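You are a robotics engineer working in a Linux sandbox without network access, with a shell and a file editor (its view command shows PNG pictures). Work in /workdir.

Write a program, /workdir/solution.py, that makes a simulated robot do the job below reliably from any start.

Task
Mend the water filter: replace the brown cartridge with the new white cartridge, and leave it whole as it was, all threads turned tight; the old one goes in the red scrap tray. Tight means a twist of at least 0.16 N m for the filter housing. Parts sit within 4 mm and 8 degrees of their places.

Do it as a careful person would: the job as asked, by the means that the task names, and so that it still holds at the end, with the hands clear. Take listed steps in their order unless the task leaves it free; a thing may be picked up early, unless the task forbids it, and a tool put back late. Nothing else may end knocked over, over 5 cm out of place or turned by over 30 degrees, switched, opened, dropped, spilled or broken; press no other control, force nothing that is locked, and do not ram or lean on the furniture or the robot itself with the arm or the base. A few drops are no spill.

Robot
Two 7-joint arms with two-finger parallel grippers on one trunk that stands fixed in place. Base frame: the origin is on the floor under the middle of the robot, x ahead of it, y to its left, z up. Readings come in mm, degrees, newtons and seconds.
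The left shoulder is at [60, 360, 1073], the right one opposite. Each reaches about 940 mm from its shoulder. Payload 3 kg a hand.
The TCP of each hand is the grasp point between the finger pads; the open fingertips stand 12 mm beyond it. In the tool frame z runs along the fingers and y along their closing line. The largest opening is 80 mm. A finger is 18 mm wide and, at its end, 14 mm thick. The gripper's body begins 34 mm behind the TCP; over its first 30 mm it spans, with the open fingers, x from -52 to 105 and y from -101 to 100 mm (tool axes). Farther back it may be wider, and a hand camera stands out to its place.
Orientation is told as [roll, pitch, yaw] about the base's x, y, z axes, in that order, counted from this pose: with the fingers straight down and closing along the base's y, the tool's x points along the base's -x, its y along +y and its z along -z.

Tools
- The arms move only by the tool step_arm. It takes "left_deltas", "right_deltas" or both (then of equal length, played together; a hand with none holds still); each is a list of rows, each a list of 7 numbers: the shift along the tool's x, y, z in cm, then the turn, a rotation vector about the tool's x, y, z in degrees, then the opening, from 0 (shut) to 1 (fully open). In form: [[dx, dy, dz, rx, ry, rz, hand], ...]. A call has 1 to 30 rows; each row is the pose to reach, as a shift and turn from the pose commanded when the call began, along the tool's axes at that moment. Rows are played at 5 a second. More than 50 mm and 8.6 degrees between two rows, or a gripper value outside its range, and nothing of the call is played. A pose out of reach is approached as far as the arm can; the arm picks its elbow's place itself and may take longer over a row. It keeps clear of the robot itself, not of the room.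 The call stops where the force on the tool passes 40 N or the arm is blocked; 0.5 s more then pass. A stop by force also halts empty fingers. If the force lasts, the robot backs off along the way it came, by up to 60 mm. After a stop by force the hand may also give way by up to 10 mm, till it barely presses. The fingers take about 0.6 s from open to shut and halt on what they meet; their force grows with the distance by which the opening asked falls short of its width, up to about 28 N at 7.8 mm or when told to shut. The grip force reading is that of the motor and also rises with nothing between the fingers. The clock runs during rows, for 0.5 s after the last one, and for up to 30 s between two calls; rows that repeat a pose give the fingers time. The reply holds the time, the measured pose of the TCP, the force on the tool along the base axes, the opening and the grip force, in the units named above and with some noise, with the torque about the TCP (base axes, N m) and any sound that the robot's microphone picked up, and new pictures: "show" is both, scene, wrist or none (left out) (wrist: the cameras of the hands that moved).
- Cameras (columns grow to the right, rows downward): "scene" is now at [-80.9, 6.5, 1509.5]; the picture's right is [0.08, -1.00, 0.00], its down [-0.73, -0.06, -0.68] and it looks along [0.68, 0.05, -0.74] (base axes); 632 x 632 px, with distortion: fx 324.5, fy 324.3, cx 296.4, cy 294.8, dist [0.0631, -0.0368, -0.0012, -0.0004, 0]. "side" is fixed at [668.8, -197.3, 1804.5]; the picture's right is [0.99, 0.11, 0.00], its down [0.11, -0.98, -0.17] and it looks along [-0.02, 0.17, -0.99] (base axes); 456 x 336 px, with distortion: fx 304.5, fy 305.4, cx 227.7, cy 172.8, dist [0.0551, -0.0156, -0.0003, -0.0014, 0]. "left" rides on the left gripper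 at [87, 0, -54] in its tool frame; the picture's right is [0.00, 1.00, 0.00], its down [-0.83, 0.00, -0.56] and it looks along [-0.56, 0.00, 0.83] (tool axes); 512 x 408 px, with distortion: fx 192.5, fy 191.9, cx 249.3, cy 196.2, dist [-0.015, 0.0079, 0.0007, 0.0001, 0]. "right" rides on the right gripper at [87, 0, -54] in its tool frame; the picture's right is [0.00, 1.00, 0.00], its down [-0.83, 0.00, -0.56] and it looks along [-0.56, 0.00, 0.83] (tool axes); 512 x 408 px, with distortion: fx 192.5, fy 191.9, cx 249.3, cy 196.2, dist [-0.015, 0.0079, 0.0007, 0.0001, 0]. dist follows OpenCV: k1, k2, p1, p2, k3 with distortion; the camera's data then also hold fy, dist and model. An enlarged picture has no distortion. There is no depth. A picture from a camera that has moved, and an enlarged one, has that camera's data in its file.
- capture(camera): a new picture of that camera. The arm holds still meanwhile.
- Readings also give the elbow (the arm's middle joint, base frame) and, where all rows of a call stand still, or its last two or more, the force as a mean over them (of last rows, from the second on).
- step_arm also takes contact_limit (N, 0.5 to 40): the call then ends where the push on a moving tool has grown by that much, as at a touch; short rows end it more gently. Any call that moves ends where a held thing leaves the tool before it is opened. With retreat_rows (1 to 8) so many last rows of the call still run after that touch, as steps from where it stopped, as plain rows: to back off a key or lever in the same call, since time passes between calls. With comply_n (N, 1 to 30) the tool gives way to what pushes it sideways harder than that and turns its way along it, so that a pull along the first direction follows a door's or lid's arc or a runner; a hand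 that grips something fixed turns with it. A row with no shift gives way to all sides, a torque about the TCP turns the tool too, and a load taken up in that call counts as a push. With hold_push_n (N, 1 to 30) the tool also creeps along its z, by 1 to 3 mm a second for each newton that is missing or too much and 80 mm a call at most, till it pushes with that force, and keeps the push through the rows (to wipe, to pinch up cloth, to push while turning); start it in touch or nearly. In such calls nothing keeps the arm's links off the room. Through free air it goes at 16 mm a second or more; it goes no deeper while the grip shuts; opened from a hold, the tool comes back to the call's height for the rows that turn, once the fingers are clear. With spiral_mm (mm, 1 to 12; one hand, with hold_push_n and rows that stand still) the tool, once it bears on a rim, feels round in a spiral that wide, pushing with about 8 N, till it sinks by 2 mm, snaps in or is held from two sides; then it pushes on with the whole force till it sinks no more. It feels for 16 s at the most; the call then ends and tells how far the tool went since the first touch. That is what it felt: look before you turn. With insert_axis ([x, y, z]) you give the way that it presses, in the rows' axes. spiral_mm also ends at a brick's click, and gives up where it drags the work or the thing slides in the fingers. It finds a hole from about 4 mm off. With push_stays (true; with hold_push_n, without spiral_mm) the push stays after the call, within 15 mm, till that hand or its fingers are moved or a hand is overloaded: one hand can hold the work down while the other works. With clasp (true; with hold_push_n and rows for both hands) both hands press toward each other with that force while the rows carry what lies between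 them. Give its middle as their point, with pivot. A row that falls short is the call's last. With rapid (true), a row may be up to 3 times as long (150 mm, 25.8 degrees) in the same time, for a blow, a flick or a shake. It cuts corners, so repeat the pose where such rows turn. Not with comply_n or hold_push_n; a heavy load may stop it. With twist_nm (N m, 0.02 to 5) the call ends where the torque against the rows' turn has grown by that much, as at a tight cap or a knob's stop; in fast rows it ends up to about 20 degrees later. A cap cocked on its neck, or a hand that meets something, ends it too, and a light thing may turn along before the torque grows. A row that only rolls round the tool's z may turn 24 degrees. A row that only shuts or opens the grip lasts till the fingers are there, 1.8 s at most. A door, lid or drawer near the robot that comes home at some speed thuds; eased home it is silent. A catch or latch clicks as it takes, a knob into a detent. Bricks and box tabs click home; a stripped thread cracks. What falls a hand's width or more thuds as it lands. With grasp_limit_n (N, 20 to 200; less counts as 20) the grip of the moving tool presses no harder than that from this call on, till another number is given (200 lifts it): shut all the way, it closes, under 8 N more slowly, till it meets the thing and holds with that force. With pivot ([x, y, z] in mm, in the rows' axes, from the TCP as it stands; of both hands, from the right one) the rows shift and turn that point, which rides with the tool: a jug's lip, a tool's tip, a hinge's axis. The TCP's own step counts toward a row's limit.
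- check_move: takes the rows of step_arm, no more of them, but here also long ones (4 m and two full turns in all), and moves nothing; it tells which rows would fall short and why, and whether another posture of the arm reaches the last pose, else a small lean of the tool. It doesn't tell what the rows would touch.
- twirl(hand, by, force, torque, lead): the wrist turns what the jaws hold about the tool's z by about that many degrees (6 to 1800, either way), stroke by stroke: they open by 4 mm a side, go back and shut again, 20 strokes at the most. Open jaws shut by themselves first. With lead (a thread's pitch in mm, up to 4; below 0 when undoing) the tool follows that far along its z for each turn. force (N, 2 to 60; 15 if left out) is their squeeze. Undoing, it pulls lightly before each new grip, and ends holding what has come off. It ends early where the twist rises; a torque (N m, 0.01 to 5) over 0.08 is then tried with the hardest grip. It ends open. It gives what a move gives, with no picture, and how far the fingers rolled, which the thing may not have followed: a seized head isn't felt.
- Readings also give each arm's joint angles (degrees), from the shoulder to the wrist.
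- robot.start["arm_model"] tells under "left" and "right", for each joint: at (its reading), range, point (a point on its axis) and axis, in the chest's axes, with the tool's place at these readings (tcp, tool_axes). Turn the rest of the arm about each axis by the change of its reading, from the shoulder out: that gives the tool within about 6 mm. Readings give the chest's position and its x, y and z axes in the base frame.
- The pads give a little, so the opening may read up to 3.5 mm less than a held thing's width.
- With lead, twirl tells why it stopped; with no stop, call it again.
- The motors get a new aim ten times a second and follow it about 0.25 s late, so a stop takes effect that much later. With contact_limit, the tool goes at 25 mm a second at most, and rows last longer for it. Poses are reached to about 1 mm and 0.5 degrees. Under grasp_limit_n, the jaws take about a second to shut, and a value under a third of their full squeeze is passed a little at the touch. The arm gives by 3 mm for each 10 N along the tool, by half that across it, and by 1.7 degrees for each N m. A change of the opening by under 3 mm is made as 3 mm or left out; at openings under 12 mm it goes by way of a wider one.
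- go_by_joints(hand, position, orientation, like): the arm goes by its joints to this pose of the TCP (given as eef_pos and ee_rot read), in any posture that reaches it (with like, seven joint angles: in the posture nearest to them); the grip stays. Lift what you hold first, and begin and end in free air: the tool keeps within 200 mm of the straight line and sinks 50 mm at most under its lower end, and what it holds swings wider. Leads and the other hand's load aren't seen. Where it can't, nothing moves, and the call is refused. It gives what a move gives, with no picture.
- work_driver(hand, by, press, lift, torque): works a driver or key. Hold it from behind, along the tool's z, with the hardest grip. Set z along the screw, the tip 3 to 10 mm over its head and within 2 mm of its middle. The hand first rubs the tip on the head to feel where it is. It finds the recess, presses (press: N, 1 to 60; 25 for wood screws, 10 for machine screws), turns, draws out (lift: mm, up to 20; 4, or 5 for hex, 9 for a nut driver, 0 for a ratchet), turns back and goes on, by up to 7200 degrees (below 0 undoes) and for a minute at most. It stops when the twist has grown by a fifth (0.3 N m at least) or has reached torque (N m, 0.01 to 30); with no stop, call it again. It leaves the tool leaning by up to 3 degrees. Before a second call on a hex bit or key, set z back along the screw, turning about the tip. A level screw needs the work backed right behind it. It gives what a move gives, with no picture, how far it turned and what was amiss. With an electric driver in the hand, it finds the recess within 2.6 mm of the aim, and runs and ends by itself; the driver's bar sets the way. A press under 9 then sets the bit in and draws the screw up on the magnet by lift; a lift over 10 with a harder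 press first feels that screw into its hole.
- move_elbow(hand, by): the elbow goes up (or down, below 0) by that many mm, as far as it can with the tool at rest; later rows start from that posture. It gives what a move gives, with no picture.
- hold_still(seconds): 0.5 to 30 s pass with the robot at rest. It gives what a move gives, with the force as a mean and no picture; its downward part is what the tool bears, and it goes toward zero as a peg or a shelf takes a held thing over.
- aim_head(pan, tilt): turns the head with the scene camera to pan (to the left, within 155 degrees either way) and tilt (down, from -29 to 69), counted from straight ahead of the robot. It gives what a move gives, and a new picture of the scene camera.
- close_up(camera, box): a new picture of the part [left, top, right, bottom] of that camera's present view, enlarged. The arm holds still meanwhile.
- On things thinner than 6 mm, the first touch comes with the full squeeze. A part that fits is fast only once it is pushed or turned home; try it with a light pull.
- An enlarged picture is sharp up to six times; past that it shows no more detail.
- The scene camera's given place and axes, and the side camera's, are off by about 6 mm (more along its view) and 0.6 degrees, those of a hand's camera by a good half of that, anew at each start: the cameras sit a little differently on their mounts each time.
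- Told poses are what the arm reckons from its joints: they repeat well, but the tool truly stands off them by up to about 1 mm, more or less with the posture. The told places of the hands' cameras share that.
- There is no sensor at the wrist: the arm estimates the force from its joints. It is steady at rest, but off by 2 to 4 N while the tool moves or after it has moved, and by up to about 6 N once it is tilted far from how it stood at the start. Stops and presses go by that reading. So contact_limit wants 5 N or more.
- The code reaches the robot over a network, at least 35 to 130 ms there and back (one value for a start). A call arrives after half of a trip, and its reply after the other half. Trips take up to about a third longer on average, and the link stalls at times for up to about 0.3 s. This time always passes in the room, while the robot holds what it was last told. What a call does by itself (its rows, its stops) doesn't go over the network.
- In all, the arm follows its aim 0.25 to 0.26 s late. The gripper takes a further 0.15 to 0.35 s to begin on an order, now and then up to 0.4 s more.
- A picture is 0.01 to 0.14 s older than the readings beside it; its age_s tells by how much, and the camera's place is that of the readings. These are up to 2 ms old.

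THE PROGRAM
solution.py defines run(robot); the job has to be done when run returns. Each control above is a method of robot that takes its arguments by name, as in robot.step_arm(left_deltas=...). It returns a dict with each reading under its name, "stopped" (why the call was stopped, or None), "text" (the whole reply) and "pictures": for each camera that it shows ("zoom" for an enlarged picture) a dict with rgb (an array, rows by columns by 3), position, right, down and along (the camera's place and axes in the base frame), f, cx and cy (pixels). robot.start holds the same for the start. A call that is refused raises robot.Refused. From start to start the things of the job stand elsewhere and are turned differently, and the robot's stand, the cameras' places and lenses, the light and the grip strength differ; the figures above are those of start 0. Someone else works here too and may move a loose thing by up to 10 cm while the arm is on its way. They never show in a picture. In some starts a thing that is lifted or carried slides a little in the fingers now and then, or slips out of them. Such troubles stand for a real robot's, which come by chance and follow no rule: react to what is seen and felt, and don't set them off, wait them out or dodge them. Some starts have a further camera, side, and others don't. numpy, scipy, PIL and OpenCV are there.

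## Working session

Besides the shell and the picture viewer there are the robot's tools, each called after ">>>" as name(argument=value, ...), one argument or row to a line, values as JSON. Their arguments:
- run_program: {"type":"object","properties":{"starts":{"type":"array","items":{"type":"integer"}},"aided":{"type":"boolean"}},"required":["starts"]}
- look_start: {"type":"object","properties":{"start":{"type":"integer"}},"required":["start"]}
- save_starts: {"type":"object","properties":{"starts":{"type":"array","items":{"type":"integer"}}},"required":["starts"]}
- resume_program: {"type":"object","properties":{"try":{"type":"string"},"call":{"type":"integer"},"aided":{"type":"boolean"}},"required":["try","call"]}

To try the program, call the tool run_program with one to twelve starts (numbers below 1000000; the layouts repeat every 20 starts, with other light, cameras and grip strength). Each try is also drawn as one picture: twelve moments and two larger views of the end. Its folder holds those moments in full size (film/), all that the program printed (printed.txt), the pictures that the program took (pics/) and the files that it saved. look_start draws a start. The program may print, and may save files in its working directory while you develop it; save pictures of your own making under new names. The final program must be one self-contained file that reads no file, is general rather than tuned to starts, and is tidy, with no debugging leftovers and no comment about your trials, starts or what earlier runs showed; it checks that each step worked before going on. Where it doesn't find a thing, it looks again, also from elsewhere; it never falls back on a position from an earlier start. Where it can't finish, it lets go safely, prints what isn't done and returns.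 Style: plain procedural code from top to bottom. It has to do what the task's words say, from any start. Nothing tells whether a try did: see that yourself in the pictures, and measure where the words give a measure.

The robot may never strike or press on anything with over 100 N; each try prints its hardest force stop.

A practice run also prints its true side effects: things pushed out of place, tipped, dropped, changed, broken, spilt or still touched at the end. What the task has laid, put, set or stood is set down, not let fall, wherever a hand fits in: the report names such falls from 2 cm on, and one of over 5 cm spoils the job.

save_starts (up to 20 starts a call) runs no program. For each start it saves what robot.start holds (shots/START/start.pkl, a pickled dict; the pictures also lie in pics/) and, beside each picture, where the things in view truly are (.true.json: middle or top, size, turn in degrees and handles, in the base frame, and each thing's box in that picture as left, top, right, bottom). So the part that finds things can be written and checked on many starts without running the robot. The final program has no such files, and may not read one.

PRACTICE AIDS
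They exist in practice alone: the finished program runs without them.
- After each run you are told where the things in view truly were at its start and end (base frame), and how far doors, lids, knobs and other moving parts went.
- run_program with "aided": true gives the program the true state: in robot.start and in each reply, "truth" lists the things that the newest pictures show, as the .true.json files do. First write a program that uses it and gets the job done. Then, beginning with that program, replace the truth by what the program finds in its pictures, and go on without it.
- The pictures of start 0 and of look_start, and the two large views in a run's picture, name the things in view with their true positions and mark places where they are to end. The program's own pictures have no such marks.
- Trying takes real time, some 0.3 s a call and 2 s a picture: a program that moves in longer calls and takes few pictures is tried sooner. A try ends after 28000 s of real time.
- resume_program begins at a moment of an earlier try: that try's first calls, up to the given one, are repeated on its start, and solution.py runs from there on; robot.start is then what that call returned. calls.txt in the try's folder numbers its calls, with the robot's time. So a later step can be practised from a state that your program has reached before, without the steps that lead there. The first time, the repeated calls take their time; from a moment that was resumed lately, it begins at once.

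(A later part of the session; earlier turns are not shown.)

```bash
cd /workdir && cat p2_motion.py
```

```text
# ---- Moving, finding and handling ----

DOWNWARD = np.diag([-1.0, 1.0, -1.0])
SIDES = {'left': 1.0, 'right': -1.0}
MIDDLE_YAW = {'left': -60.0, 'right': 60.0}  # the middle of each wrist's range
OPEN = 80.0
FINGERTIP = 12.0  # beyond the TCP
HOVER = 50.0  # how far over a part the hand looks at it
HIGH = 1030.0  # the height from which the hand looks round
SLANT = 35.0  # a part that leans more counts as lying; the hand slants so much to stand one up
# Points on the fingers, the gripper's body and the wrist, in the axes of the tool.
HAND = np.vstack([grid([-10, 10], [-58, 58], [-20, 12]), grid(np.linspace(-52, 105, 7), span(100, 25), [-34, -64]),
                  grid(span(60, 30), span(60, 30), [-120, -180, -240])])


class Trouble(Exception):
    """A step did not work out."""


class Slip(Trouble):
    """A part did not stay in the fingers."""


def ask(rig, control, **arguments):
    """Calls a control of the robot and keeps its readings."""
    reply = getattr(rig['robot'], control)(**arguments)
    rig['now'].update(reply)
    return reply


def tool_pose(rig, hand):
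    turn = Rotation.from_euler('xyz', rig['now'][hand + '_ee_rot'], degrees=True)
    return np.array(rig['now'][hand + '_eef_pos'], float), turn.as_matrix() @ DOWNWARD


def upright(yaw):
    """The tool's axes with the fingers straight down."""
    return turned([0, 0, yaw]) @ DOWNWARD


def heading(direction):
    return np.degrees(np.arctan2(direction[1], direction[0]))


def at_height(point, height):
    return np.array([point[0], point[1], height], float)


def apart(a, b):
    """The distance as seen from above."""
    return np.linalg.norm((a - b)[..., :2], axis=-1)


def standing(part, top):
    """A thing in the room: its form, the middle of its top, its axis, and if it has to be looked for."""
    return {'part': part, 'top': top, 'up': UP, 'lost': False}


def foot_of(thing):
    return thing['top'] - thing['part']['length'] * thing['up']


def middle_of(thing):
    return (thing['top'] + foot_of(thing)) / 2


def lies(thing):
    return lean(thing['up']) > SLANT


def seat(rig):
    """The middle of the filter's collar, where the cartridge and the housing sit."""
    return rig['things']['collar']['top']


def note_seat(rig, thing):
    """Takes the filter's place from a part that sits on it."""
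    rig['things']['collar'] = standing(COLLAR, at_height(foot_of(thing), SEAT))


def on_filter(thing):
    """Tells if a part stands at the height of the filter's seat."""
    return not lies(thing) and SEAT - 6 < foot_of(thing)[2] < SEAT + 30


def load_of(rig, hand):
    """The part that a hand holds, as it stands in the room."""
    held = rig['held'][hand]
    place, axes = tool_pose(rig, hand)
    return {'part': held['part'], 'top': place + axes @ held['top'], 'up': axes @ held['up']}


def spare_reach(hand, place):
    """How much farther out the hand could go, with its fingers straight down."""
    return 88 + np.sqrt(719 ** 2 - (place[..., 2] - 866) ** 2) - apart(place, np.array([60, 360 * SIDES[hand], 0]))


def play(rig, hand, rows, **options):
    """Plays rows given in mm and degrees. Gives why they were stopped, or None."""
    deltas = [[float(v) for v in (*np.divide(row[:3], 10), *row[3:], rig['opening'][hand] / OPEN)] for row in rows]
    reply = ask(rig, 'step_arm', **{hand + '_deltas': deltas}, **options)
    held, gap, stopped = rig['held'][hand], reply[hand + '_finger_gap'], reply['stopped']
    if held and (gap < held['part']['width'] - 7 or 'left the tool' in (stopped or '')):
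        let_go(rig, hand, lost=True)
        raise Slip('the %s slipped out' % held['name'])
    return stopped


def set_opening(rig, hand, opening):
    if min(opening, OPEN) != rig['opening'][hand]:
        rig['opening'][hand] = min(opening, OPEN)
        play(rig, hand, np.zeros((2, 6)))


def let_go(rig, hand, lost=False):
    """Opens the hand and notes where its load is left. A stopper counts as a part of the cartridge that it is in."""
    name, load = rig['held'][hand]['name'], load_of(rig, hand)
    rig['held'][hand] = None
    if load['part'] is not STOPPER:
        rig['things'][name] = dict(load, lost=lost)
    set_opening(rig, hand, load['part']['width'] + 28)


def move(rig, hand, place, axes, step=30.0, **options):
    """Goes straight toward a pose, step mm a row. Gives why it was stopped, or None."""
    for _ in range(4):
        start, start_axes = tool_pose(rig, hand)
        way = np.append((place - start) @ start_axes, Rotation.from_matrix(start_axes.T @ axes).as_rotvec(degrees=True))
        count = int(np.ceil(max(1, np.linalg.norm(way[:3]) / step, np.linalg.norm(way[3:]) / 8)))
        stopped = play(rig, hand, [way * i / count for i in range(1, min(count, 30) + 1)], **options)
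        if stopped or count <= 30:
            break
    return stopped


def reach(rig, hand, place, axes, within=5.0, **options):
    """Goes straight to a pose and makes sure that it got there. If it meets something, it goes back."""
    start = tool_pose(rig, hand)
    for _ in range(3):
        if move(rig, hand, place, axes, **options):
            move(rig, hand, *start, step=15)
            ask(rig, 'move_elbow', hand=hand, by=100)
            raise Trouble('the %s hand met something' % hand)
        now, now_axes = tool_pose(rig, hand)
        off = np.linalg.norm(now - place)
        if off < within:
            break
    if off > within + 4 or np.linalg.norm(now_axes - axes) > 0.02 * (within + 4):
        raise Trouble('the %s hand does not reach' % hand)


def obstacles(rig):
    """What is on the table, as round columns: their highest points and their radii."""
    base = [(0, 0, 62), (50, 0, 62), (0, 27, 29), (85, 99, 15), (115, 99, 15), (145, 99, 15)]
    found = [(seat(rig) + out * rig['tap'] + height * UP, radius) for out, height, radius in base]
    for thing in rig['things'].values():
        part, up = thing['part'], thing['up']
        rise = part['radius'] * np.linalg.norm(up[:2])
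        for along in (20 if part is PLUGGED else 0, -0.5 * part['length'], -part['length']):
            found.append((thing['top'] + along * up + rise * UP, part['radius']))
    return np.array([point for point, _ in found]), np.array([radius for _, radius in found])


def safe_level(rig, hand, start, end):
    """The height of the TCP at which an upright hand and its load pass over everything between two places."""
    points, radii = obstacles(rig)
    way = (end - start)[:2]
    along = np.clip((points - start)[:, :2] @ way / max(way @ way, 1.0), 0, 1)
    gaps = apart(points, start + along[:, None] * (end - start)) - radii
    needs = [(70, 30), (135, -16)]
    held = rig['held'][hand]
    if held:
        foot, radius = foot_of(held), held['part']['radius']
        needs.append((np.hypot(*foot[:2]) + radius + 25, foot[2] + radius * np.hypot(*held['up'][:2]) + 24))
    return max(points[gaps < width, 2].max(initial=SEAT + 5) + over for width, over in needs)


def go_over(rig, hand, place, axes, within=5.0):
    """Goes up, across and down to a pose, turning the way that the wrist allows.

    The hand travels upright and slants only at the ends, since slanting on the way swings the elbow out.
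    """
    start, start_axes = tool_pose(rig, hand)
    first, last = heading(-start_axes[:, 0]), heading(-axes[:, 0])
    slanted = lean(-axes[:, 2]) > 10
    level = safe_level(rig, hand, start, place)
    if spare_reach(hand, place) < -10:
        raise Trouble('the %s hand does not reach' % hand)
    if start[2] < level - 6:
        reach(rig, hand, at_height(start, level), start_axes, step=20)
    if lean(-start_axes[:, 2]) > 10:
        reach(rig, hand, tool_pose(rig, hand)[0], upright(first))
    if np.ptp((np.array([first, last]) - MIDDLE_YAW[hand] + 180) % 360) > 150:
        reach(rig, hand, tool_pose(rig, hand)[0], upright(MIDDLE_YAW[hand]))
    if place[2] < level - 6:
        reach(rig, hand, at_height(place, level), upright(last) if slanted else axes)
    care = {'contact_limit': 15} if slanted else {}
    if slanted:
        reach(rig, hand, place, upright(last), **care)
    reach(rig, hand, place, axes, within, **care)


def rest(rig, hand):
    """Takes a hand up and aside, out of the other's way and the head's view; so far ahead that the elbow stays in."""
    aside = seat(rig)[1] + (290 if hand == 'left' else -390)
    go_over(rig, hand, np.array([560, aside, 1150]), upright(0), 20)


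def across(thing, yaw):
    """Of the two turns in which the fingers close across a lying part, the one nearer to yaw."""
    return yaw + (heading(thing['up']) - yaw + 90) % 180 - 90


def grip_pose(thing, yaw):
    """The hand's pose round a part: along its axis or, if it lies, across it.

    A lying part is gripped by its middle, unless its top points inward and toward the robot. Only then can the hand
    slant, with the camera toward the foot, and grip it by the top to stand it up.
    """
    up = thing['up']
    tilt = turned(unit(np.cross(UP, up)) * min(lean(up), SLANT))
    if not lies(thing):
        return thing['top'] - thing['part']['depth'] * up, tilt @ upright(yaw)
    if abs(yaw) > 100 and upright(yaw)[:, 0] @ up < 0:
        return thing['top'] - 18 * up + 5 * UP, tilt @ upright(heading(up))
    return middle_of(thing) + 2 * UP, upright(across(thing, yaw))


def standing_pose(rig, hand, foot, yaw):
    """The hand's pose in which its load is upright with its foot at this place."""
    held = rig['held'][hand]
    axes = Rotation.align_vectors([UP], [upright(yaw) @ held['up']])[0].as_matrix() @ upright(yaw)
    return foot - axes @ foot_of(held), axes


def free_yaw(rig, pose_at, yaws=range(-90, 61, 15)):
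    """The turn at which a hand in pose_at(turn) keeps farthest from the things round it."""
    points, radii = obstacles(rig)

    def room(yaw):
        place, axes = pose_at(yaw)
        hand = (place + HAND @ axes.T)[:, None]
        gaps = np.maximum(apart(hand, points) - radii, hand[..., 2] - points[:, 2] + 10)
        return gaps[:, apart(points, place) > 30].min(initial=18) - 0.02 * abs(yaw)

    return max(yaws, key=room)


def note_lens(rig, camera, picture):
    """Keeps a camera's optics; for a hand's camera in the axes of the tool."""
    view = make_view(picture)
    place, axes = tool_pose(rig, camera) if camera in SIDES else (np.zeros(3), np.eye(3))
    rig['lens'][camera] = {'eye': (view['eye'] - place) @ axes, 'axes': axes.T @ view['axes'], 'f': view['f'],
                           'centre': view['centre'], 'size': view['rgb'].shape[1::-1]}


def enlarged(rig, camera, points, margin):
    """An enlarged picture that takes in these points, with a margin in mm."""
    points = (np.reshape(points, (-1, 1, 3)) + margin * np.vstack([np.eye(3), -np.eye(3)])).reshape(-1, 3)
    if camera in SIDES:
        place, axes = tool_pose(rig, camera)
        points = (points - place) @ axes
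    lens = rig['lens'][camera]
    uv, size = pixels(lens, points), np.array(lens['size'])
    box = [*np.clip(uv.min(0), 0, size - 60), *np.clip(uv.max(0), 60, size)]
    return ask(rig, 'close_up', camera=camera, box=[int(v) for v in box])['pictures']['zoom']


def look(rig, camera, points, margin):
    return make_view(enlarged(rig, camera, points, margin), rig['mount'][camera])


def look_wide(rig, hand):
    return make_view(ask(rig, 'capture', camera=hand)['pictures'][hand], rig['mount'][hand])


def survey(rig):
    """The head's view of all the table that the hands can reach."""
    return look(rig, 'scene', [(620, -500, TABLE), (620, 640, TABLE), (330, 0, TABLE), (850, 0, 950)], 0)


def measure(rig, hand, thing):
    """Looks closely where a part is, if it leans and, of a cartridge, if the stopper is in it. Tells if it is there."""
    part, guess, up = thing['part'], thing['top'], thing['up']
    lying = lies(thing)
    view = look(rig, hand, [guess, foot_of(thing)] if lying else guess, 55)
    found = []
    for form in (CARTRIDGE, PLUGGED) if part is CARTRIDGE or part is PLUGGED else (part,):
        fits = [] if lying else [fit_standing(view, form, guess, 14, 0 if form is COLLAR else 5)]
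        if lying or fits[0][2] < 0.6 and form is not COLLAR:
            fits.append(fit_free(view, form, guess if lying else fits[0][0], up))
        top, axis, share = plainest(fits)
        score = pose_scores(view, form, top[None], axis[None], 1)[0]
        if share > 0.45 and score > 0.27:
            found.append((score + 0.2 * (form is PLUGGED), {'part': form, 'top': top, 'up': axis}))
    if found:
        thing.update(max(found, key=lambda entry: entry[0])[1])
    return bool(found)


def seek(rig, thing, view, near, half):
    """Looks for a part, standing or lying, on the table or on the filter's base round a place. Tells if it shows."""
    part = thing['part']
    if part is COLLAR:
        thing['top'], rig['tap'] = find_base(view, near, 110, heading(rig['tap']) + span(30, 5))
        return True
    spots = at_height(near, 0) + grid(span(half, 5), span(half, 5), [SEAT, TABLE + 2])
    for other in rig['things'].values():
        if other is not thing and other['part']['radius'] == part['radius']:
            spots = spots[apart(spots, middle_of(other)) > 38]
    top, up, score = search_anyhow(view, part, spots)
    foot = top - part['length'] * up
    if part is CARTRIDGE and apart(top, near) < apart(foot, near) - 1:
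        top, up = foot, -up  # Its ends look alike, and it has fallen away from where it stood.
    if score > 0.27:
        thing.update(top=top, up=up)
    return score > 0.27


def close_in(rig, hand, thing, yaw, over):
    """Goes over a part until it is seen right under the hand or its load. Gives the hand's turn, or None."""
    for _ in range(3):
        guess = thing['top']
        if rig['held'][hand]:
            turn = yaw or 0
            go_over(rig, hand, *standing_pose(rig, hand, guess + over * UP, turn))
        else:
            turn = across(thing, MIDDLE_YAW[hand]) if lies(thing) else yaw
            if turn is None:
                turn = free_yaw(rig, lambda yaw: grip_pose(thing, yaw))
            place, axes = grip_pose(thing, turn)
            go_over(rig, hand, place - (thing['part']['depth'] + over) * axes[:, 2], axes)
        if not measure(rig, hand, thing):
            return None
        if apart(thing['top'], guess) < 6:
            return turn
    return None


def locate(rig, hand, name, yaw=None, over=HOVER):
    """Finds a part: where it was, else from high over that place, else with the head. Gives the hand's turn."""
    thing = rig['things'][name]
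    last = dict(thing)
    try:
        turn = None if last['lost'] else close_in(rig, hand, thing, yaw, over)
        for with_head, side in ((False, 0), (False, -90), (True, 0)):
            if turn is None:
                thing.update(last)
                if with_head:
                    ask(rig, 'move_elbow', hand=hand, by=100)
                    rest(rig, hand)
                    seek(rig, thing, survey(rig), last['top'], 380)
                near = thing['top']
                go_over(rig, hand, at_height(near, max(HIGH, safe_level(rig, hand, near, near))), upright(side), 30)
                if seek(rig, thing, look(rig, hand, at_height(near, 810), 190), near, 170):
                    turn = close_in(rig, hand, thing, yaw, over)
        if turn is None:
            raise Trouble('the %s is not to be found' % name)
    except Trouble:
        thing.update(last, lost=True)
        raise
    if on_filter(thing) and not last['lost']:
        note_seat(rig, thing)
    thing['lost'] = False
    return turn


def calibrate(rig, hand, name, height):
    """Finds how a hand's camera sits on its mount, by three looks at a part whose top is at this height."""
    thing = rig['things'][name]
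    for _ in range(3):
        locate(rig, hand, name, 0)
        pictures = []
        for yaw in (0, 60, -60):
            reach(rig, hand, thing['top'] + 43 * UP, upright(yaw))
            pictures.append(enlarged(rig, hand, thing['top'], 55))
        mount, top, misfit = fit_mount(pictures, thing['part'], at_height(thing['top'], height))
        if misfit < 1.0:
            rig['mount'][hand], thing['top'] = mount, top
            return
    raise Trouble('the views of the %s camera do not agree' % hand)


def grip(rig, hand, name, thing):
    """Shuts the hand on a part, checks that it is between the pads and notes how it stood or lay."""
    part = thing['part']
    set_opening(rig, hand, 0.0)
    if abs(rig['now'][hand + '_finger_gap'] - part['width']) > 4:
        set_opening(rig, hand, part['width'] + 28)
        raise Trouble('the grip missed the %s' % name)
    place, axes = tool_pose(rig, hand)
    rig['held'][hand] = {'name': name, 'part': part, 'top': (thing['top'] - place) @ axes, 'up': thing['up'] @ axes,
                         'was': dict(thing)}
    rig['things'].pop(name, None)


def pick(rig, hand, name, thing, yaw):
    """From over a part, goes down round it and grips it."""
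    place, axes = grip_pose(thing, yaw)
    set_opening(rig, hand, thing['part']['width'] + 34)
    reach(rig, hand, place - (thing['part']['depth'] + 22) * axes[:, 2], axes, 0.6, contact_limit=15)
    reach(rig, hand, place, axes, 0.6, step=5, contact_limit=10)
    grip(rig, hand, name, thing)


def measure_hold(rig, hand):
    """Looks how the load sits in the fingers. Gives the middle of its foot."""
    load = load_of(rig, hand)
    place, axes = tool_pose(rig, hand)
    view = look(rig, hand, [load['top'], foot_of(load)], load['part']['radius'] + 14)
    top, up, share = fit_held(view, load['part'], load['top'], load['up'], place, axes[:, 1])
    if share > 0.35:
        rig['held'][hand].update(top=(top - place) @ axes, up=up @ axes)
    return foot_of(load_of(rig, hand))


def set_down(rig, hand, foot, yaw, entry, slack):
    """Lowers the load from over the height entry until its foot rests at a place, give or take slack, and lets go.

    Where it comes to rest too high, as on a rim, it is raised a little and tried a little to each side.
    """
    height = entry + 14
    for aside in ((0, 0), (0, 0), (1.8, 0), (-1.8, 0), (0, 1.8), (0, -1.8)):
        place, axes = standing_pose(rig, hand, foot + (*aside, 0), yaw)
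        reach(rig, hand, place + (height - foot[2]) * UP, axes, 0.5, step=15)
        touched = height > foot[2] + 12 and move(rig, hand, place + 9 * UP, axes, step=4, contact_limit=8)
        touched = touched or move(rig, hand, place - (9 + slack) * UP, axes, step=2, contact_limit=6)
        high = tool_pose(rig, hand)[0][2] - place[2]
        if abs(high) > slack:
            high = measure_hold(rig, hand)[2] - foot[2]
        if touched and abs(high) < slack:
            let_go(rig, hand)
            return
        height = foot[2] + high + 4
    reach(rig, hand, standing_pose(rig, hand, at_height(foot, entry + 24), yaw)[0], axes, step=10)
    raise Trouble('the %s does not go down into its place' % rig['held'][hand]['name'])


def lift(rig, hand, height):
    """Draws the load up, setting it upright, until its foot is at this height, even if it slides on the way.

    A load that is seen to have slid half way out of the fingers is put back, to be gripped anew.
    """
    held, foot, yaw = rig['held'][hand], foot_of(load_of(rig, hand)), rig['now'][hand + '_ee_rot'][2]
    for _ in range(3):
        reach(rig, hand, *standing_pose(rig, hand, at_height(foot, max(height, foot[2])), yaw), step=15)
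        foot = measure_hold(rig, hand)
        if held['top'][2] > (FINGERTIP - held['part']['depth']) / 2 and apart(foot, foot_of(held['was'])) < 15:
            set_down(rig, hand, foot_of(held['was']), yaw, foot[2] - 14, 8)
            raise Slip('the %s slid down in the fingers' % held['name'])
        if foot[2] > height - 6:
            break


def free_spot(rig, hand, inset, lack):
    """A spot of bare table on a hand's side of the filter where the hand lacks no more room than lack, or None.

    It is best near the filter and inset so far from the table's front edge.
    """
    points, room, from_sides = bare_table(survey(rig), seat(rig) + (0, 120 * SIDES[hand], 0))
    tops, radii = obstacles(rig)
    from_tall = (apart(points[:, None], tops) - radii)[:, tops[:, 2] > SEAT + 10].min(1)
    ahead, left = (points - seat(rig))[:, :2].T
    margin = np.min([room - 44, from_sides - 125, from_tall - 108, SIDES[hand] * left - 40 - np.clip(ahead, 0, 90),
                     spare_reach(hand, points + 310 * UP) - 10], axis=0)
    from_front = np.minimum(ahead - ahead.min(initial=0), 140)
    worth = np.minimum(margin, 22) - 0.15 * np.abs(from_front - inset) - 0.08 * apart(points, seat(rig))
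    good = (room >= 36) & (margin > -lack)
    return points[good][worth[good].argmax()] if good.any() else None


def find_room(rig, hand, inset):
    """A free spot for the load, looked for with the hand still over the filter or else out of the head's view."""
    spot = free_spot(rig, hand, inset, 8) if apart(tool_pose(rig, hand)[0], seat(rig)) < 30 else None
    if spot is None:
        rest(rig, hand)
        spot = free_spot(rig, hand, inset, 35)
    if spot is None:
        raise Trouble('there is no free room on the table')
    return spot


def park(rig, hand):
    """Stands the load on a free spot of the table. Gives the hand's turn."""
    spot = find_room(rig, hand, 140)
    yaw = free_yaw(rig, lambda yaw: standing_pose(rig, hand, spot, yaw))
    go_over(rig, hand, *standing_pose(rig, hand, spot + 60 * UP, yaw))
    measure_hold(rig, hand)
    set_down(rig, hand, spot, yaw, TABLE + 10, 3)
    return yaw


def lay_down(rig, hand):
    """Lays a part that was gripped lying on a free spot in front, with its top inward and toward the robot."""
    held = rig['held'][hand]
    place = find_room(rig, hand, 50) + held['part']['radius'] * UP
    axes = upright(SIDES[hand] * (50 if held['up'][0] > 0 else -130))
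    go_over(rig, hand, place + 24 * UP, axes)
    move(rig, hand, place - 14 * UP, axes, step=3, contact_limit=7)
    let_go(rig, hand)


def stand_up(rig, hand):
    """Turns a lying part that was gripped by its top upright in the air, and stands it on the spot where it lay."""
    held = rig['held'][hand]
    spot = middle_of(held['was']) - held['part']['radius'] * UP
    inward = 30 * SIDES[hand]  # The elbow swings to the side toward which the wrist leans.
    yaw = inward + free_yaw(rig, lambda yaw: standing_pose(rig, hand, spot, inward + yaw), span(30, 15))
    go_over(rig, hand, *standing_pose(rig, hand, spot + 70 * UP, yaw))
    measure_hold(rig, hand)
    set_down(rig, hand, spot, yaw, spot[2] + 20, 12)


def take(rig, hand, name, height, yaw=None):
    """Picks a part up and lifts its foot to this height. One that lies is first laid the right way and stood up."""
    for _ in range(4):
        if not rig['held'][hand]:
            turn = locate(rig, hand, name) if yaw is None else yaw
            pick(rig, hand, name, rig['things'][name], turn)
        held, yaw = rig['held'][hand], None
        if not lies(held['was']):
            lift(rig, hand, height)
            return
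        if np.linalg.norm(held['top']) < held['part']['length'] / 3:
            stand_up(rig, hand)
        else:
            lay_down(rig, hand)
    raise Trouble('the %s does not stay upright' % name)
```

```bash
cd /workdir && cat p3_job.py
```

```text
# ---- The job ----

PITCH = 3.0  # of the housing's thread
THREAD = 3 * 360.0  # the turn from tight to free
STROKE = 168.0  # the turn in one grip
STROKE_YAWS = (-120.0, 48.0)  # the hand's turns at which a stroke begins: to undo, to do up
GIVE = 1.7  # of the wrist, in degrees for each N m
OVER_FILTER = 115 + 19 + 22  # over the seat, with room to spare above the cartridge and its stopper
TRIES = 5  # for each step; those that end in a slip count only toward the total


def find_things(rig):
    """Finds the filter and the new cartridge with the head, and sets the left hand's camera right on the filter."""
    for pan, tilt in ((0, 45), (12, 52), (-12, 40)):
        note_lens(rig, 'scene', ask(rig, 'aim_head', pan=pan, tilt=tilt)['pictures']['scene'])
        view = survey(rig)
        housing, housing_score = search_standing(view, HOUSING, np.array([620, 60, SEAT + 141]), (300, 560))
        white, white_score = search_standing(view, CARTRIDGE, np.array([620, 60, TRAY_FLOOR + 115]), (300, 560))
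        if housing_score > 0.24 and white_score > 0.35:
            break
        for hand, side in SIDES.items():
            reach(rig, hand, np.array([560, 300 * side, 1200]), upright(0), 30)
    else:
        raise Trouble('the filter and the new cartridge are not both to be seen')
    housing = fit_standing(view, HOUSING, housing, 4)[0]
    things = rig['things'] = {'housing': standing(HOUSING, housing), 'new cartridge': standing(CARTRIDGE, white)}
    note_seat(rig, things['housing'])
    rig['tap'] = find_base(view, seat(rig))[1]
    rest(rig, 'right')
    calibrate(rig, 'left', 'housing', SEAT + 141)
    note_seat(rig, things['housing'])
    rig['shut height'] = things['housing']['top'][2]
    error = things['housing']['top'] - housing
    if np.linalg.norm(error) < 35:
        rig['mount']['scene'][:3] += error @ view['axes']
        things['new cartridge']['top'] += at_height(error, 0)


def turn_housing(rig, by, step, **options):
    """Turns the held housing, inward for by > 0, along its thread. Gives how far the hand went."""
    before = tool_pose(rig, 'left')[1]
    angles = np.linspace(0, by, int(np.ceil(abs(by) / step)) + 1)[1:]
    still = [0] * 3 if 'hold_push_n' in options else []
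    play(rig, 'left', [(0, 0, PITCH * a / 360, 0, 0, a) for a in [*still, *angles]], **options)
    return Rotation.from_matrix(before.T @ tool_pose(rig, 'left')[1]).as_rotvec(degrees=True)[2]


def grip_housing_again(rig, out, yaw):
    """Opens, rolls back to yaw and grips the housing, which is undone by the angle out."""
    let_go(rig, 'left')
    back = rig['now']['left_ee_rot'][2] - yaw
    if abs(back) > 1:
        play(rig, 'left', [(0, 0, 0, 0, 0, a) for a in np.linspace(0, back, int(np.ceil(abs(back) / 23.9)) + 1)[1:]])
    housing = standing(HOUSING, at_height(seat(rig), rig['shut height'] + PITCH * np.clip(out, 0, THREAD) / 360))
    reach(rig, 'left', *grip_pose(housing, yaw), 0.6)
    grip(rig, 'left', 'housing', housing)


def undone_by(rig):
    """By about how many degrees the housing is undone, going by its height."""
    return (rig['things']['housing']['top'][2] - rig['shut height']) * 360 / PITCH


def break_loose(rig):
    """Undoes the tight part of the thread slowly, pressing down so that the base stays put. Gives the angle undone."""
    rig['tap'] = find_base(look(rig, 'scene', seat(rig), 180), seat(rig))[1]
    for push in (15, 28):
        went = turn_housing(rig, -48, 2, hold_push_n=push)
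        tap = find_base(look(rig, 'scene', seat(rig), 180), seat(rig))[1]
        base_turn = (heading(tap) - heading(rig['tap'])) % 360
        if not 10 < base_turn < 55:
            return -went
        turn_housing(rig, base_turn, 3)
        grip_housing_again(rig, 0, STROKE_YAWS[0])
    raise Trouble('the base turns with the housing')


def unscrew(rig, yaw):
    """Turns the housing on the filter until a light pull lifts it."""
    out = undone_by(rig)
    pick(rig, 'left', 'housing', rig['things']['housing'], yaw)
    if out < 180:
        out = break_loose(rig)
    for stroke in range(12):
        if out > THREAD + 30 or stroke == 0 and out > THREAD - 180:
            place, axes = tool_pose(rig, 'left')
            if not move(rig, 'left', place - 12 * axes[:, 2], axes, step=1.2, contact_limit=7):
                return
        grip_housing_again(rig, out, STROKE_YAWS[0])
        out -= turn_housing(rig, -STROKE, 24)
    raise Trouble('the housing does not come off')


def take_housing(rig):
    """Takes the housing up from wherever it is; from the filter it is unscrewed and drawn off over the cartridge."""
    things, yaw = rig['things'], None
    if not rig['held']['left']:
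        yaw = locate(rig, 'left', 'housing', STROKE_YAWS[0] if on_filter(things['housing']) else None)
        if on_filter(things['housing']):
            things.setdefault('old cartridge', standing(PLUGGED, seat(rig) + 115 * UP))
            unscrew(rig, yaw)
    housing = load_of(rig, 'left') if rig['held']['left'] else things['housing']
    take(rig, 'left', 'housing', SEAT + OVER_FILTER if apart(housing['top'], seat(rig)) < 50 else TABLE + 60, yaw)


def open_filter(rig):
    """Takes the housing off and stands it on the table."""
    take_housing(rig)
    white = rig['things']['new cartridge']
    top, score = search_standing(survey(rig), CARTRIDGE, white['top'], (130, 130))
    if score > 0.35:
        white['top'] = top
    locate(rig, 'left', 'housing', park(rig, 'left'))
    if lean(rig['things']['housing']['up']) > 5:
        raise Trouble('the housing does not stand upright')


def move_stopper(rig):
    """Moves the stopper from the old cartridge into the new one."""
    old, new = rig['things']['old cartridge'], rig['things']['new cartridge']
    if not rig['held']['left']:
        yaw = locate(rig, 'left', 'old cartridge')
        if old['part'] is PLUGGED:
            pick(rig, 'left', 'stopper', dict(old, part=STOPPER, top=old['top'] + 18.6 * old['up']), yaw)
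            old['part'] = CARTRIDGE
            lift(rig, 'left', old['top'][2] + 24)
    if rig['held']['left']:
        yaw = locate(rig, 'left', 'new cartridge', free_yaw(rig, lambda yaw: grip_pose(new, yaw)), 28)
        measure_hold(rig, 'left')
        set_down(rig, 'left', new['top'] - 12 * UP, yaw, new['top'][2], 2.5)
        new['part'] = PLUGGED
    locate(rig, 'left', 'new cartridge')
    if new['part'] is not PLUGGED:
        raise Trouble('the stopper is not in the new cartridge')


def over_red_tray(rig, hand):
    """Brings the load over the red tray, wherever that stands now. Gives the middle of the tray's floor."""
    middle = find_red_tray(look_wide(rig, hand))
    for _ in range(4):
        if middle is None:
            rest(rig, hand)
            middle = find_red_tray(survey(rig))
        if middle is not None:
            go_over(rig, hand, *standing_pose(rig, hand, middle + 60 * UP, 0))
            guess, middle = middle, find_red_tray(look_wide(rig, hand))
            if middle is not None and apart(middle, guess) < 12:
                return middle
    raise Trouble('the red tray is not to be seen')


def scrap_old(rig):
    """Stands the old cartridge in the red tray."""
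    rest(rig, 'left')
    if not rig['mount']['right'].any():
        calibrate(rig, 'right', 'old cartridge', SEAT + 115)
    take(rig, 'right', 'old cartridge', SEAT + 120)
    middle = over_red_tray(rig, 'right')
    measure_hold(rig, 'right')
    set_down(rig, 'right', middle, 0, TRAY_FLOOR + 30, 8)
    locate(rig, 'right', 'old cartridge', 0)
    if apart(foot_of(rig['things']['old cartridge']), middle) > 30:
        raise Trouble('the old cartridge is not in the red tray')
    rest(rig, 'right')


def seat_new(rig):
    """Sets the new cartridge, with the stopper, on the spigot."""
    take(rig, 'left', 'new cartridge', SEAT + 52)
    for over in (115, 52):
        locate(rig, 'left', 'collar', 0, over)
    measure_hold(rig, 'left')
    goal = seat(rig)
    set_down(rig, 'left', goal, 0, SEAT + 27, 3)
    locate(rig, 'left', 'new cartridge', 0)
    new = rig['things']['new cartridge']
    if np.linalg.norm(new['top'] - 115 * UP - goal) > 4:
        rig['things']['collar']['top'] = goal
        raise Trouble('the new cartridge is not on its seat')
    if new['part'] is not PLUGGED:
        raise Trouble('the stopper is no longer in the new cartridge')


def put_housing_on(rig):
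    """Sets the housing over the new cartridge, down on its thread."""
    take_housing(rig)
    locate(rig, 'left', 'collar', 0, OVER_FILTER)
    rig['things']['new cartridge']['top'] = seat(rig) + 115 * UP
    measure_hold(rig, 'left')
    set_down(rig, 'left', seat(rig) + 9 * UP, 0, SEAT + 134, 2.5)


def tighten(rig, out):
    """Turns the held housing in, fast at first and then a little at a time. Gives the twist at which it is tight.

    A light press keeps the base from turning along. The twist is gauged both by the torque reading and by how
    far the wrist gives, less what these show while the thread runs free. It is tight at the hard stop, or where
    the twist stays well over what is asked.
    """
    gauge = []
    for _ in range(10):
        play(rig, 'left', [(0, 0, 3, 0, 0, 0)])
        left, lag = STROKE, 0.0
        if out > 75:
            went = turn_housing(rig, min(STROKE, out - 72), 24, twist_nm=0.45)
            left, out = left - went, out - went
        for _ in range(int(left / 3)):
            went = turn_housing(rig, 3, 3)
            lag, out = lag + 3 - went, out - went
            gauge.append((lag / GIVE + rig['now']['left_torque'][2]) / 2)
            twists = np.array(gauge) - np.clip(np.median(gauge[:8]), -0.1, 0.15)
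            if twists[-2:].min() > 0.38 or twists[-7:-3].sum() > 4 * 0.26 or twists[-12:].sum() > 12 * 0.2:
                return twists[-2:].mean()
        grip_housing_again(rig, out, STROKE_YAWS[1])
    raise Trouble('the housing does not get tight')


def screw_on(rig):
    """Screws the housing tight and checks that it is all the way down."""
    yaw = locate(rig, 'left', 'housing', STROKE_YAWS[1])
    housing, out = rig['things']['housing'], undone_by(rig)
    if not on_filter(housing) or lean(housing['up']) > 3 or out > THREAD + 360:
        rig['done'].discard(put_housing_on)
        raise Trouble('the housing does not sit on its thread')
    pick(rig, 'left', 'housing', housing, yaw)
    twist = tighten(rig, THREAD if out > THREAD - 150 else out - 100)
    let_go(rig, 'left')
    locate(rig, 'left', 'housing', rig['now']['left_ee_rot'][2])
    if undone_by(rig) > 180:
        rig['done'].discard(put_housing_on)
        raise Trouble('the housing binds before it is down')
    print('The housing is tight, at a twist of about %.2f N m.' % twist)


def clear_hands(rig):
    """Puts down what a hand may still hold, and takes both hands away."""
    for hand in SIDES:
        if rig['held'][hand] and lies(rig['held'][hand]['was']):
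            lay_down(rig, hand)
        elif rig['held'][hand]:
            park(rig, hand)
        rest(rig, hand)


STEPS = {find_things: 'find the filter and the new cartridge', open_filter: 'take the housing off',
         move_stopper: 'move the stopper to the new cartridge', scrap_old: 'put the old cartridge in the red tray',
         seat_new: 'set the new cartridge on the filter', put_housing_on: 'put the housing back',
         screw_on: 'screw the housing tight', clear_hands: 'take the hands clear'}


def attempt(rig, step):
    """Tries a step. After trouble, a housing that sits on the filter is let go, so that it is never pulled at."""
    try:
        step(rig)
        rig['done'].add(step)
    except (Trouble, rig['robot'].Refused) as trouble:
        print('Could not %s: %s.' % (STEPS[step], trouble))
        rig['failures'][step] += 0 if isinstance(trouble, Slip) else 1
        held = rig['held']['left']
        if held and held['part'] is HOUSING:
            housing = load_of(rig, 'left')
            if on_filter(housing) and apart(foot_of(housing), seat(rig)) < 12:
                let_go(rig, 'left')


def work_through(rig):
    """Tries the first step that is not done, again and again, and says how the job ended."""
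    for _ in range(len(STEPS) * TRIES):
        undone = [step for step in STEPS if step not in rig['done']]
        if not undone:
            print('The filter is mended.')
            return
        if rig['failures'][undone[0]] == TRIES:
            break
        attempt(rig, undone[0])
    if rig['things']:
        attempt(rig, clear_hands)
    print('Not done: %s.' % '; '.join(what for step, what in STEPS.items() if step not in rig['done']))


def run(robot):
    rig = {'robot': robot, 'now': dict(robot.start), 'lens': {}, 'things': {},
           'done': set(), 'failures': dict.fromkeys(STEPS, 0),
           'mount': {camera: np.zeros(6) for camera in ('scene', 'left', 'right')},
           'opening': dict.fromkeys(SIDES, OPEN), 'held': dict.fromkeys(SIDES)}
    for hand in SIDES:
        note_lens(rig, hand, robot.start['pictures'][hand])
    work_through(rig)
```

```bash
cd /workdir && cat lg.sh; cat devwrap.py; cat fault3.py; ls runs/043_start0; cat runs/043_start0/printed.txt | tail -30
```

```text
#!/bin/bash
# short digest of a run's log
for d in "$@"; do echo "#### $d"; grep -E ">>|MOVED|LOST|sound|left the tool|mount" $d/log.txt | cut -c1-170
echo -n "  min shares: "; for p in HOUSING CARTRIDGE PLUGGED COLLAR; do echo -n "$p $(grep "stand $p" $d/log.txt | grep -o 'share [0-9.]*' | cut -d' ' -f2 | sort | head -1) "; done; echo
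echo -n "  holds: "; grep " hold " $d/log.txt | sed -E 's/.*hold (...).* top \[ *[-0-9.]+ +([-0-9.]+) +([-0-9.]+) *\] tilt \[ *([-0-9.]+).*share ([0-9.]+).*/\1 \3 t\4 s\5;/' | tr '\n' ' '; echo
echo -n "  lag/Tz: "; grep "turn 3 went" $d/log.txt | awk '{l+=3-$5; printf "%.1f/%s ",l,$7}' | tr ' ' '\n' | tail -14 | tr '\n' ' '; echo " n=$(grep -c 'turn 3 went' $d/log.txt)"; done


# ---------------------------------------------------------------- dev only
import time as _time, pickle as _pickle
np.set_printoptions(suppress=True, linewidth=200, precision=1)
_T, _LAST, _N, _EL = {}, {}, [0], {}
_NAMES = {'housing': 'filter housing', 'stopper': 'cartridge stopper', 'old cartridge': 'brown cartridge', 'new cartridge': 'white cartridge'}
_LOG = open('log.txt', 'w')
_print = print
def print(*a):
    _print(*a); _log('>>', *a)
def _log(*a):
    _print('[%d]' % _N[0], *a, file=_LOG, flush=True)
_ask = ask
def ask(rig, control, **kw):
    _N[0] += 1
    if _N[0] > 1100: raise RuntimeError('watchdog')
    r = _ask(rig, control, **kw)
    for h, sg in SIDES.items():
        if h + '_elbow' in r: _EL[h] = max(_EL.get(h, 0), sg * r[h + '_elbow'][1])
    if r.get('stopped'): _log('  stop', r['time'], r['stopped'][:80])
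    snd = [l for l in r['text'].split('\n') if 'sound' in l]
    if snd: _log('  sound', r['time'], snd)
    if r.get('pictures') and r.get('truth'):
        held = [_NAMES[h['name']] for h in rig['held'].values() if h]
        for t in r['truth']:
            if 'centre' not in t: continue
            n, c = t['name'], np.array(t['centre']); _T[n] = t
            if n in held or n == 'cartridge stopper' and 'white cartridge' in held: _LAST.pop(n, None); continue
            if n in _LAST and np.linalg.norm(c - _LAST[n]) > (10 if n == 'filter housing' else 3): _log('  MOVED', rig['now']['time'], n, _LAST[n], c, 'tilt', t['tilt'], 'yaw', t['yaw'])
            _LAST[n] = c
    return r
def _wrap(name, after):
    f = globals()[name]
    def g(*a, **k):
        r = f(*a, **k); after(r, *a, **k); return r
    globals()[name] = g
def _pname(p): return [k for k in ('HOUSING', 'CARTRIDGE', 'PLUGGED', 'STOPPER', 'COLLAR') if globals()[k] is p][0]
def _near(top):
    c = [np.array(t['centre']) for n, t in _T.items() if n in _NAMES.values()]
    return (top - min(c, key=lambda q: apart(q, top)))[:2] if c else ''
_quiet = [0]
def _a(r, view, part, guess, reach, rise=0):
    if not _quiet[0]: _log('  stand', _pname(part), r[0], 'd', r[0] - guess, 'share %.2f score %.2f' % (r[2], pose_scores(view, part, r[0][None], UP[None], 1)[0]), 'err', _near(r[0]))
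_wrap('fit_standing', _a)
_fm = fit_mount
def fit_mount(*a):
    _quiet[0] = 1; r = _fm(*a); _quiet[0] = 0; _log('  mount', r[0], r[1], '%.2f' % r[2], 'err', _near(r[1])); return r
_wrap('search_standing', lambda r, view, part, *a: _log('  search', _pname(part), r[0], '%.2f' % r[1]))
def _a(r, view, part, top, up, place, y):
    z = -UP; axes = np.column_stack([np.cross(y, z), y, z])
    _log('  hold', _pname(part), 'top', (r[0] - place) @ axes, 'tilt', np.degrees((r[1] @ axes)[:2]), 'share %.2f' % r[2], 'midz %.1f' % (r[0] - r[1] * part['length'] / 2)[2], 'true', [(t['centre'], t['tilt']) for n, t in _T.items() if n in _NAMES.values() and apart(np.array(t['centre']), place) < 20 and abs(t['centre'][2] - (r[0] - r[1] * part['length'] / 2)[2]) < 20][:1])
_wrap('fit_held', _a)
_wrap('find_base', lambda r, *a: _log('  base', r[0], '%.0f' % heading(r[1]), _T.get('water filter base', {}).get('yaw')))
_wrap('search_anyhow', lambda r, view, part, *a: _log('  anyhow', _pname(part), r[0], r[1], '%.2f' % r[2]))
_wrap('measure', lambda r, rig, hand, t: _log('  measure', r, _pname(t['part']), t['top'], 'lean %.0f' % lean(t['up']), 'err', _near((t['top'] + foot_of(t)) / 2)))
_wrap('fit_free', lambda r, view, part, *a: _log('    free', _pname(part), r[0], 'lean %.0f share %.2f' % (lean(r[1]), r[2])))
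_wrap('free_spot', lambda r, *a: _log('  spot', r))
_wrap('over_red_tray', lambda r, *a: _log('  red', r, _T.get('red scrap tray', {}).get('centre')))
_wrap('grip', lambda r, rig, hand, name, *a: _log('  grip', name, rig['now']['time'], rig['now'][hand + '_finger_gap'], rig['now'][hand + '_eef_pos'], rig['now'][hand + '_contact_force']))
_lg = let_go
def let_go(rig, hand, lost=False):
    n = rig['now']; h = rig['held'][hand]; p, a = tool_pose(rig, hand)
    if 'stroke' not in _state: _log('  let go', h['name'], n['time'], 'foot', p + a @ (h['top'] - h['part']['length'] * h['up']), n[hand + '_contact_force'], 'LOST' if lost else '')
    _state.discard('stroke')
    r = _lg(rig, hand, lost)
    if lost:
        ask(rig, 'hold_still', seconds=1.5); q = ask(rig, 'capture', camera=hand); q2 = ask(rig, 'capture', camera='scene')
        _log('  LOST state', [(t['name'][:9], t['centre'], t['tilt']) for n, t in _T.items() if n in _NAMES.values()])
    return r
_state = set()
def _a(r, rig, by, step, **k):
    _state.add('stroke'); _log('  turn %.0f went %.1f Tz %.2f' % (by, r, rig['now']['left_torque'][2]), rig['now']['left_contact_force'])
_wrap('turn_housing', _a)
_attempt = attempt
def attempt(rig, step):
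    _log('==', STEPS[step], rig['now']['time'], 'wall %.0f' % (_time.time() - _t0))
    _pickle.dump(({k: v for k, v in rig.items() if k not in ('robot', 'now', 'done', 'failures')}, STEPS[step]), open('rig_%03d.pkl' % _N[0], 'wb'))
    _EL.clear(); _attempt(rig, step); _log('  elbow', _EL.get('left'), _EL.get('right'), np.round(rig['now']['left_joint angles']))
_t0 = _time.time()
def _resume(robot, path):
    rig, what = _pickle.load(open('/workdir/runs/' + path, 'rb'))
    for t in [*rig['things'].values(), *[h for h in rig['held'].values() if h]]:
        t['part'] = [p for p in (HOUSING, CARTRIDGE, PLUGGED, STOPPER, COLLAR) if all(p.get(k) == t['part'].get(k) for k in ('length', 'depth'))][0]
    rig.update(robot=robot, failures=dict.fromkeys(STEPS, 0), now=dict(robot.start), done=set(list(STEPS)[:list(STEPS.values()).index(what)]))
    ask(rig, 'hold_still', seconds=0.5)
    return rig

# dev only: fault injection
_STARTS = {0: (584.3, 207.6, 1114.3), 1: (597.3, 192.0, 1141.1), 2: (661.6, 207.9, 1100.1), 3: (556.8, 230.2, 1107.3), 4: (487.7, 245.3, 1160.5), 5: (553.5, 305.4, 1097.1), 6: (442.7, 259.0, 1170.1), 7: (567.6, 357.0, 1171.6), 8: (570.5, 228.0, 1143.0), 9: (572.6, 335.0, 1127.5), 10: (607.6, 170.1, 1104.0), 11: (649.2, 247.6, 1122.9), 12: (449.4, 272.7, 1074.9), 13: (594.4, 276.3, 1147.8), 14: (570.3, 255.9, 1062.5), 15: (551.1, 383.5, 1122.8), 16: (543.2, 280.8, 1116.5), 17: (579.8, 329.8, 1156.3), 18: (521.8, 263.8, 1168.1), 19: (440.0, 319.0, 1078.3)}
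_AZ = {0: 170, 1: 20, 2: 10, 3: 30, 4: 170, 5: 120, 6: 150, 7: 160, 8: 165, 9: 160, 10: 60, 11: 0, 12: 160, 13: 20, 14: 140, 15: 170, 16: 160, 17: 20, 18: 160, 19: 160}
_F = {}
_run0 = run
def run(robot):
    k = min(_STARTS, key=lambda s: np.linalg.norm(np.subtract(_STARTS[s], robot.start['left_eef_pos'])))
    _F.update(az=_AZ[k], k=k); _log('>> plan', _F['az'])
    _run0(robot)
_attempt1 = attempt
def attempt(rig, step):
    _F['step'] = step
    if step is screw_on: rig['done'].add(step); return
    _attempt1(rig, step)
_r0 = reach
def reach(rig, hand, *a, **k):
    try: _r0(rig, hand, *a, **k)
    finally:
        if 'fell' in _F: _log('    at', rig['now'][hand + '_eef_pos'], rig['now'][hand + '_ee_rot'], np.round(rig['now'][hand + '_joint angles']), 'elbow', rig['now'][hand + '_elbow'])
_lift0 = lift
def lift(rig, hand, height):
    if _F['step'] is not put_housing_on or 'fell' in _F: return _lift0(rig, hand, height)
    _F['fell'] = 1
    p, a = tool_pose(rig, hand); was = rig['held'][hand]['was']; foot = foot_of(was); az = np.radians(_F['az']); d = np.array([np.cos(az), np.sin(az), 0])
    reach(rig, hand, p + 10 * UP, a, step=15)
    yaw = (_F['az'] + 120) % 180 - 120
    reach(rig, hand, p + 10 * UP, upright(yaw))
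    R = turned(np.cross(UP, d) * 25); piv = foot + 31 * d
    reach(rig, hand, piv + R @ (p - piv) + 7 * UP, R @ upright(yaw), step=15)
    let_go(rig, hand, lost=True)
    rig['things']['housing'].update(was, lost=True)
    raise Slip('INJECTED topple')
calls.txt
film
film.png
log.txt
pics
printed.txt
rig_000.pkl
rig_013.pkl
rig_082.pkl
rig_106.pkl
rig_140.pkl
rig_166.pkl
rig_181.pkl
rig_219.pkl
rig_231.pkl
rig_242.pkl
rig_254.pkl
rig_265.pkl
solution.py
Could not put the housing back: INJECTED topple.
Could not put the housing back: the left hand met something.
Could not put the housing back: the left hand met something.
Could not put the housing back: the left hand met something.
Could not put the housing back: the left hand met something.
Could not put the housing back: the left hand met something.
Not done: put the housing back; screw the housing tight.
```

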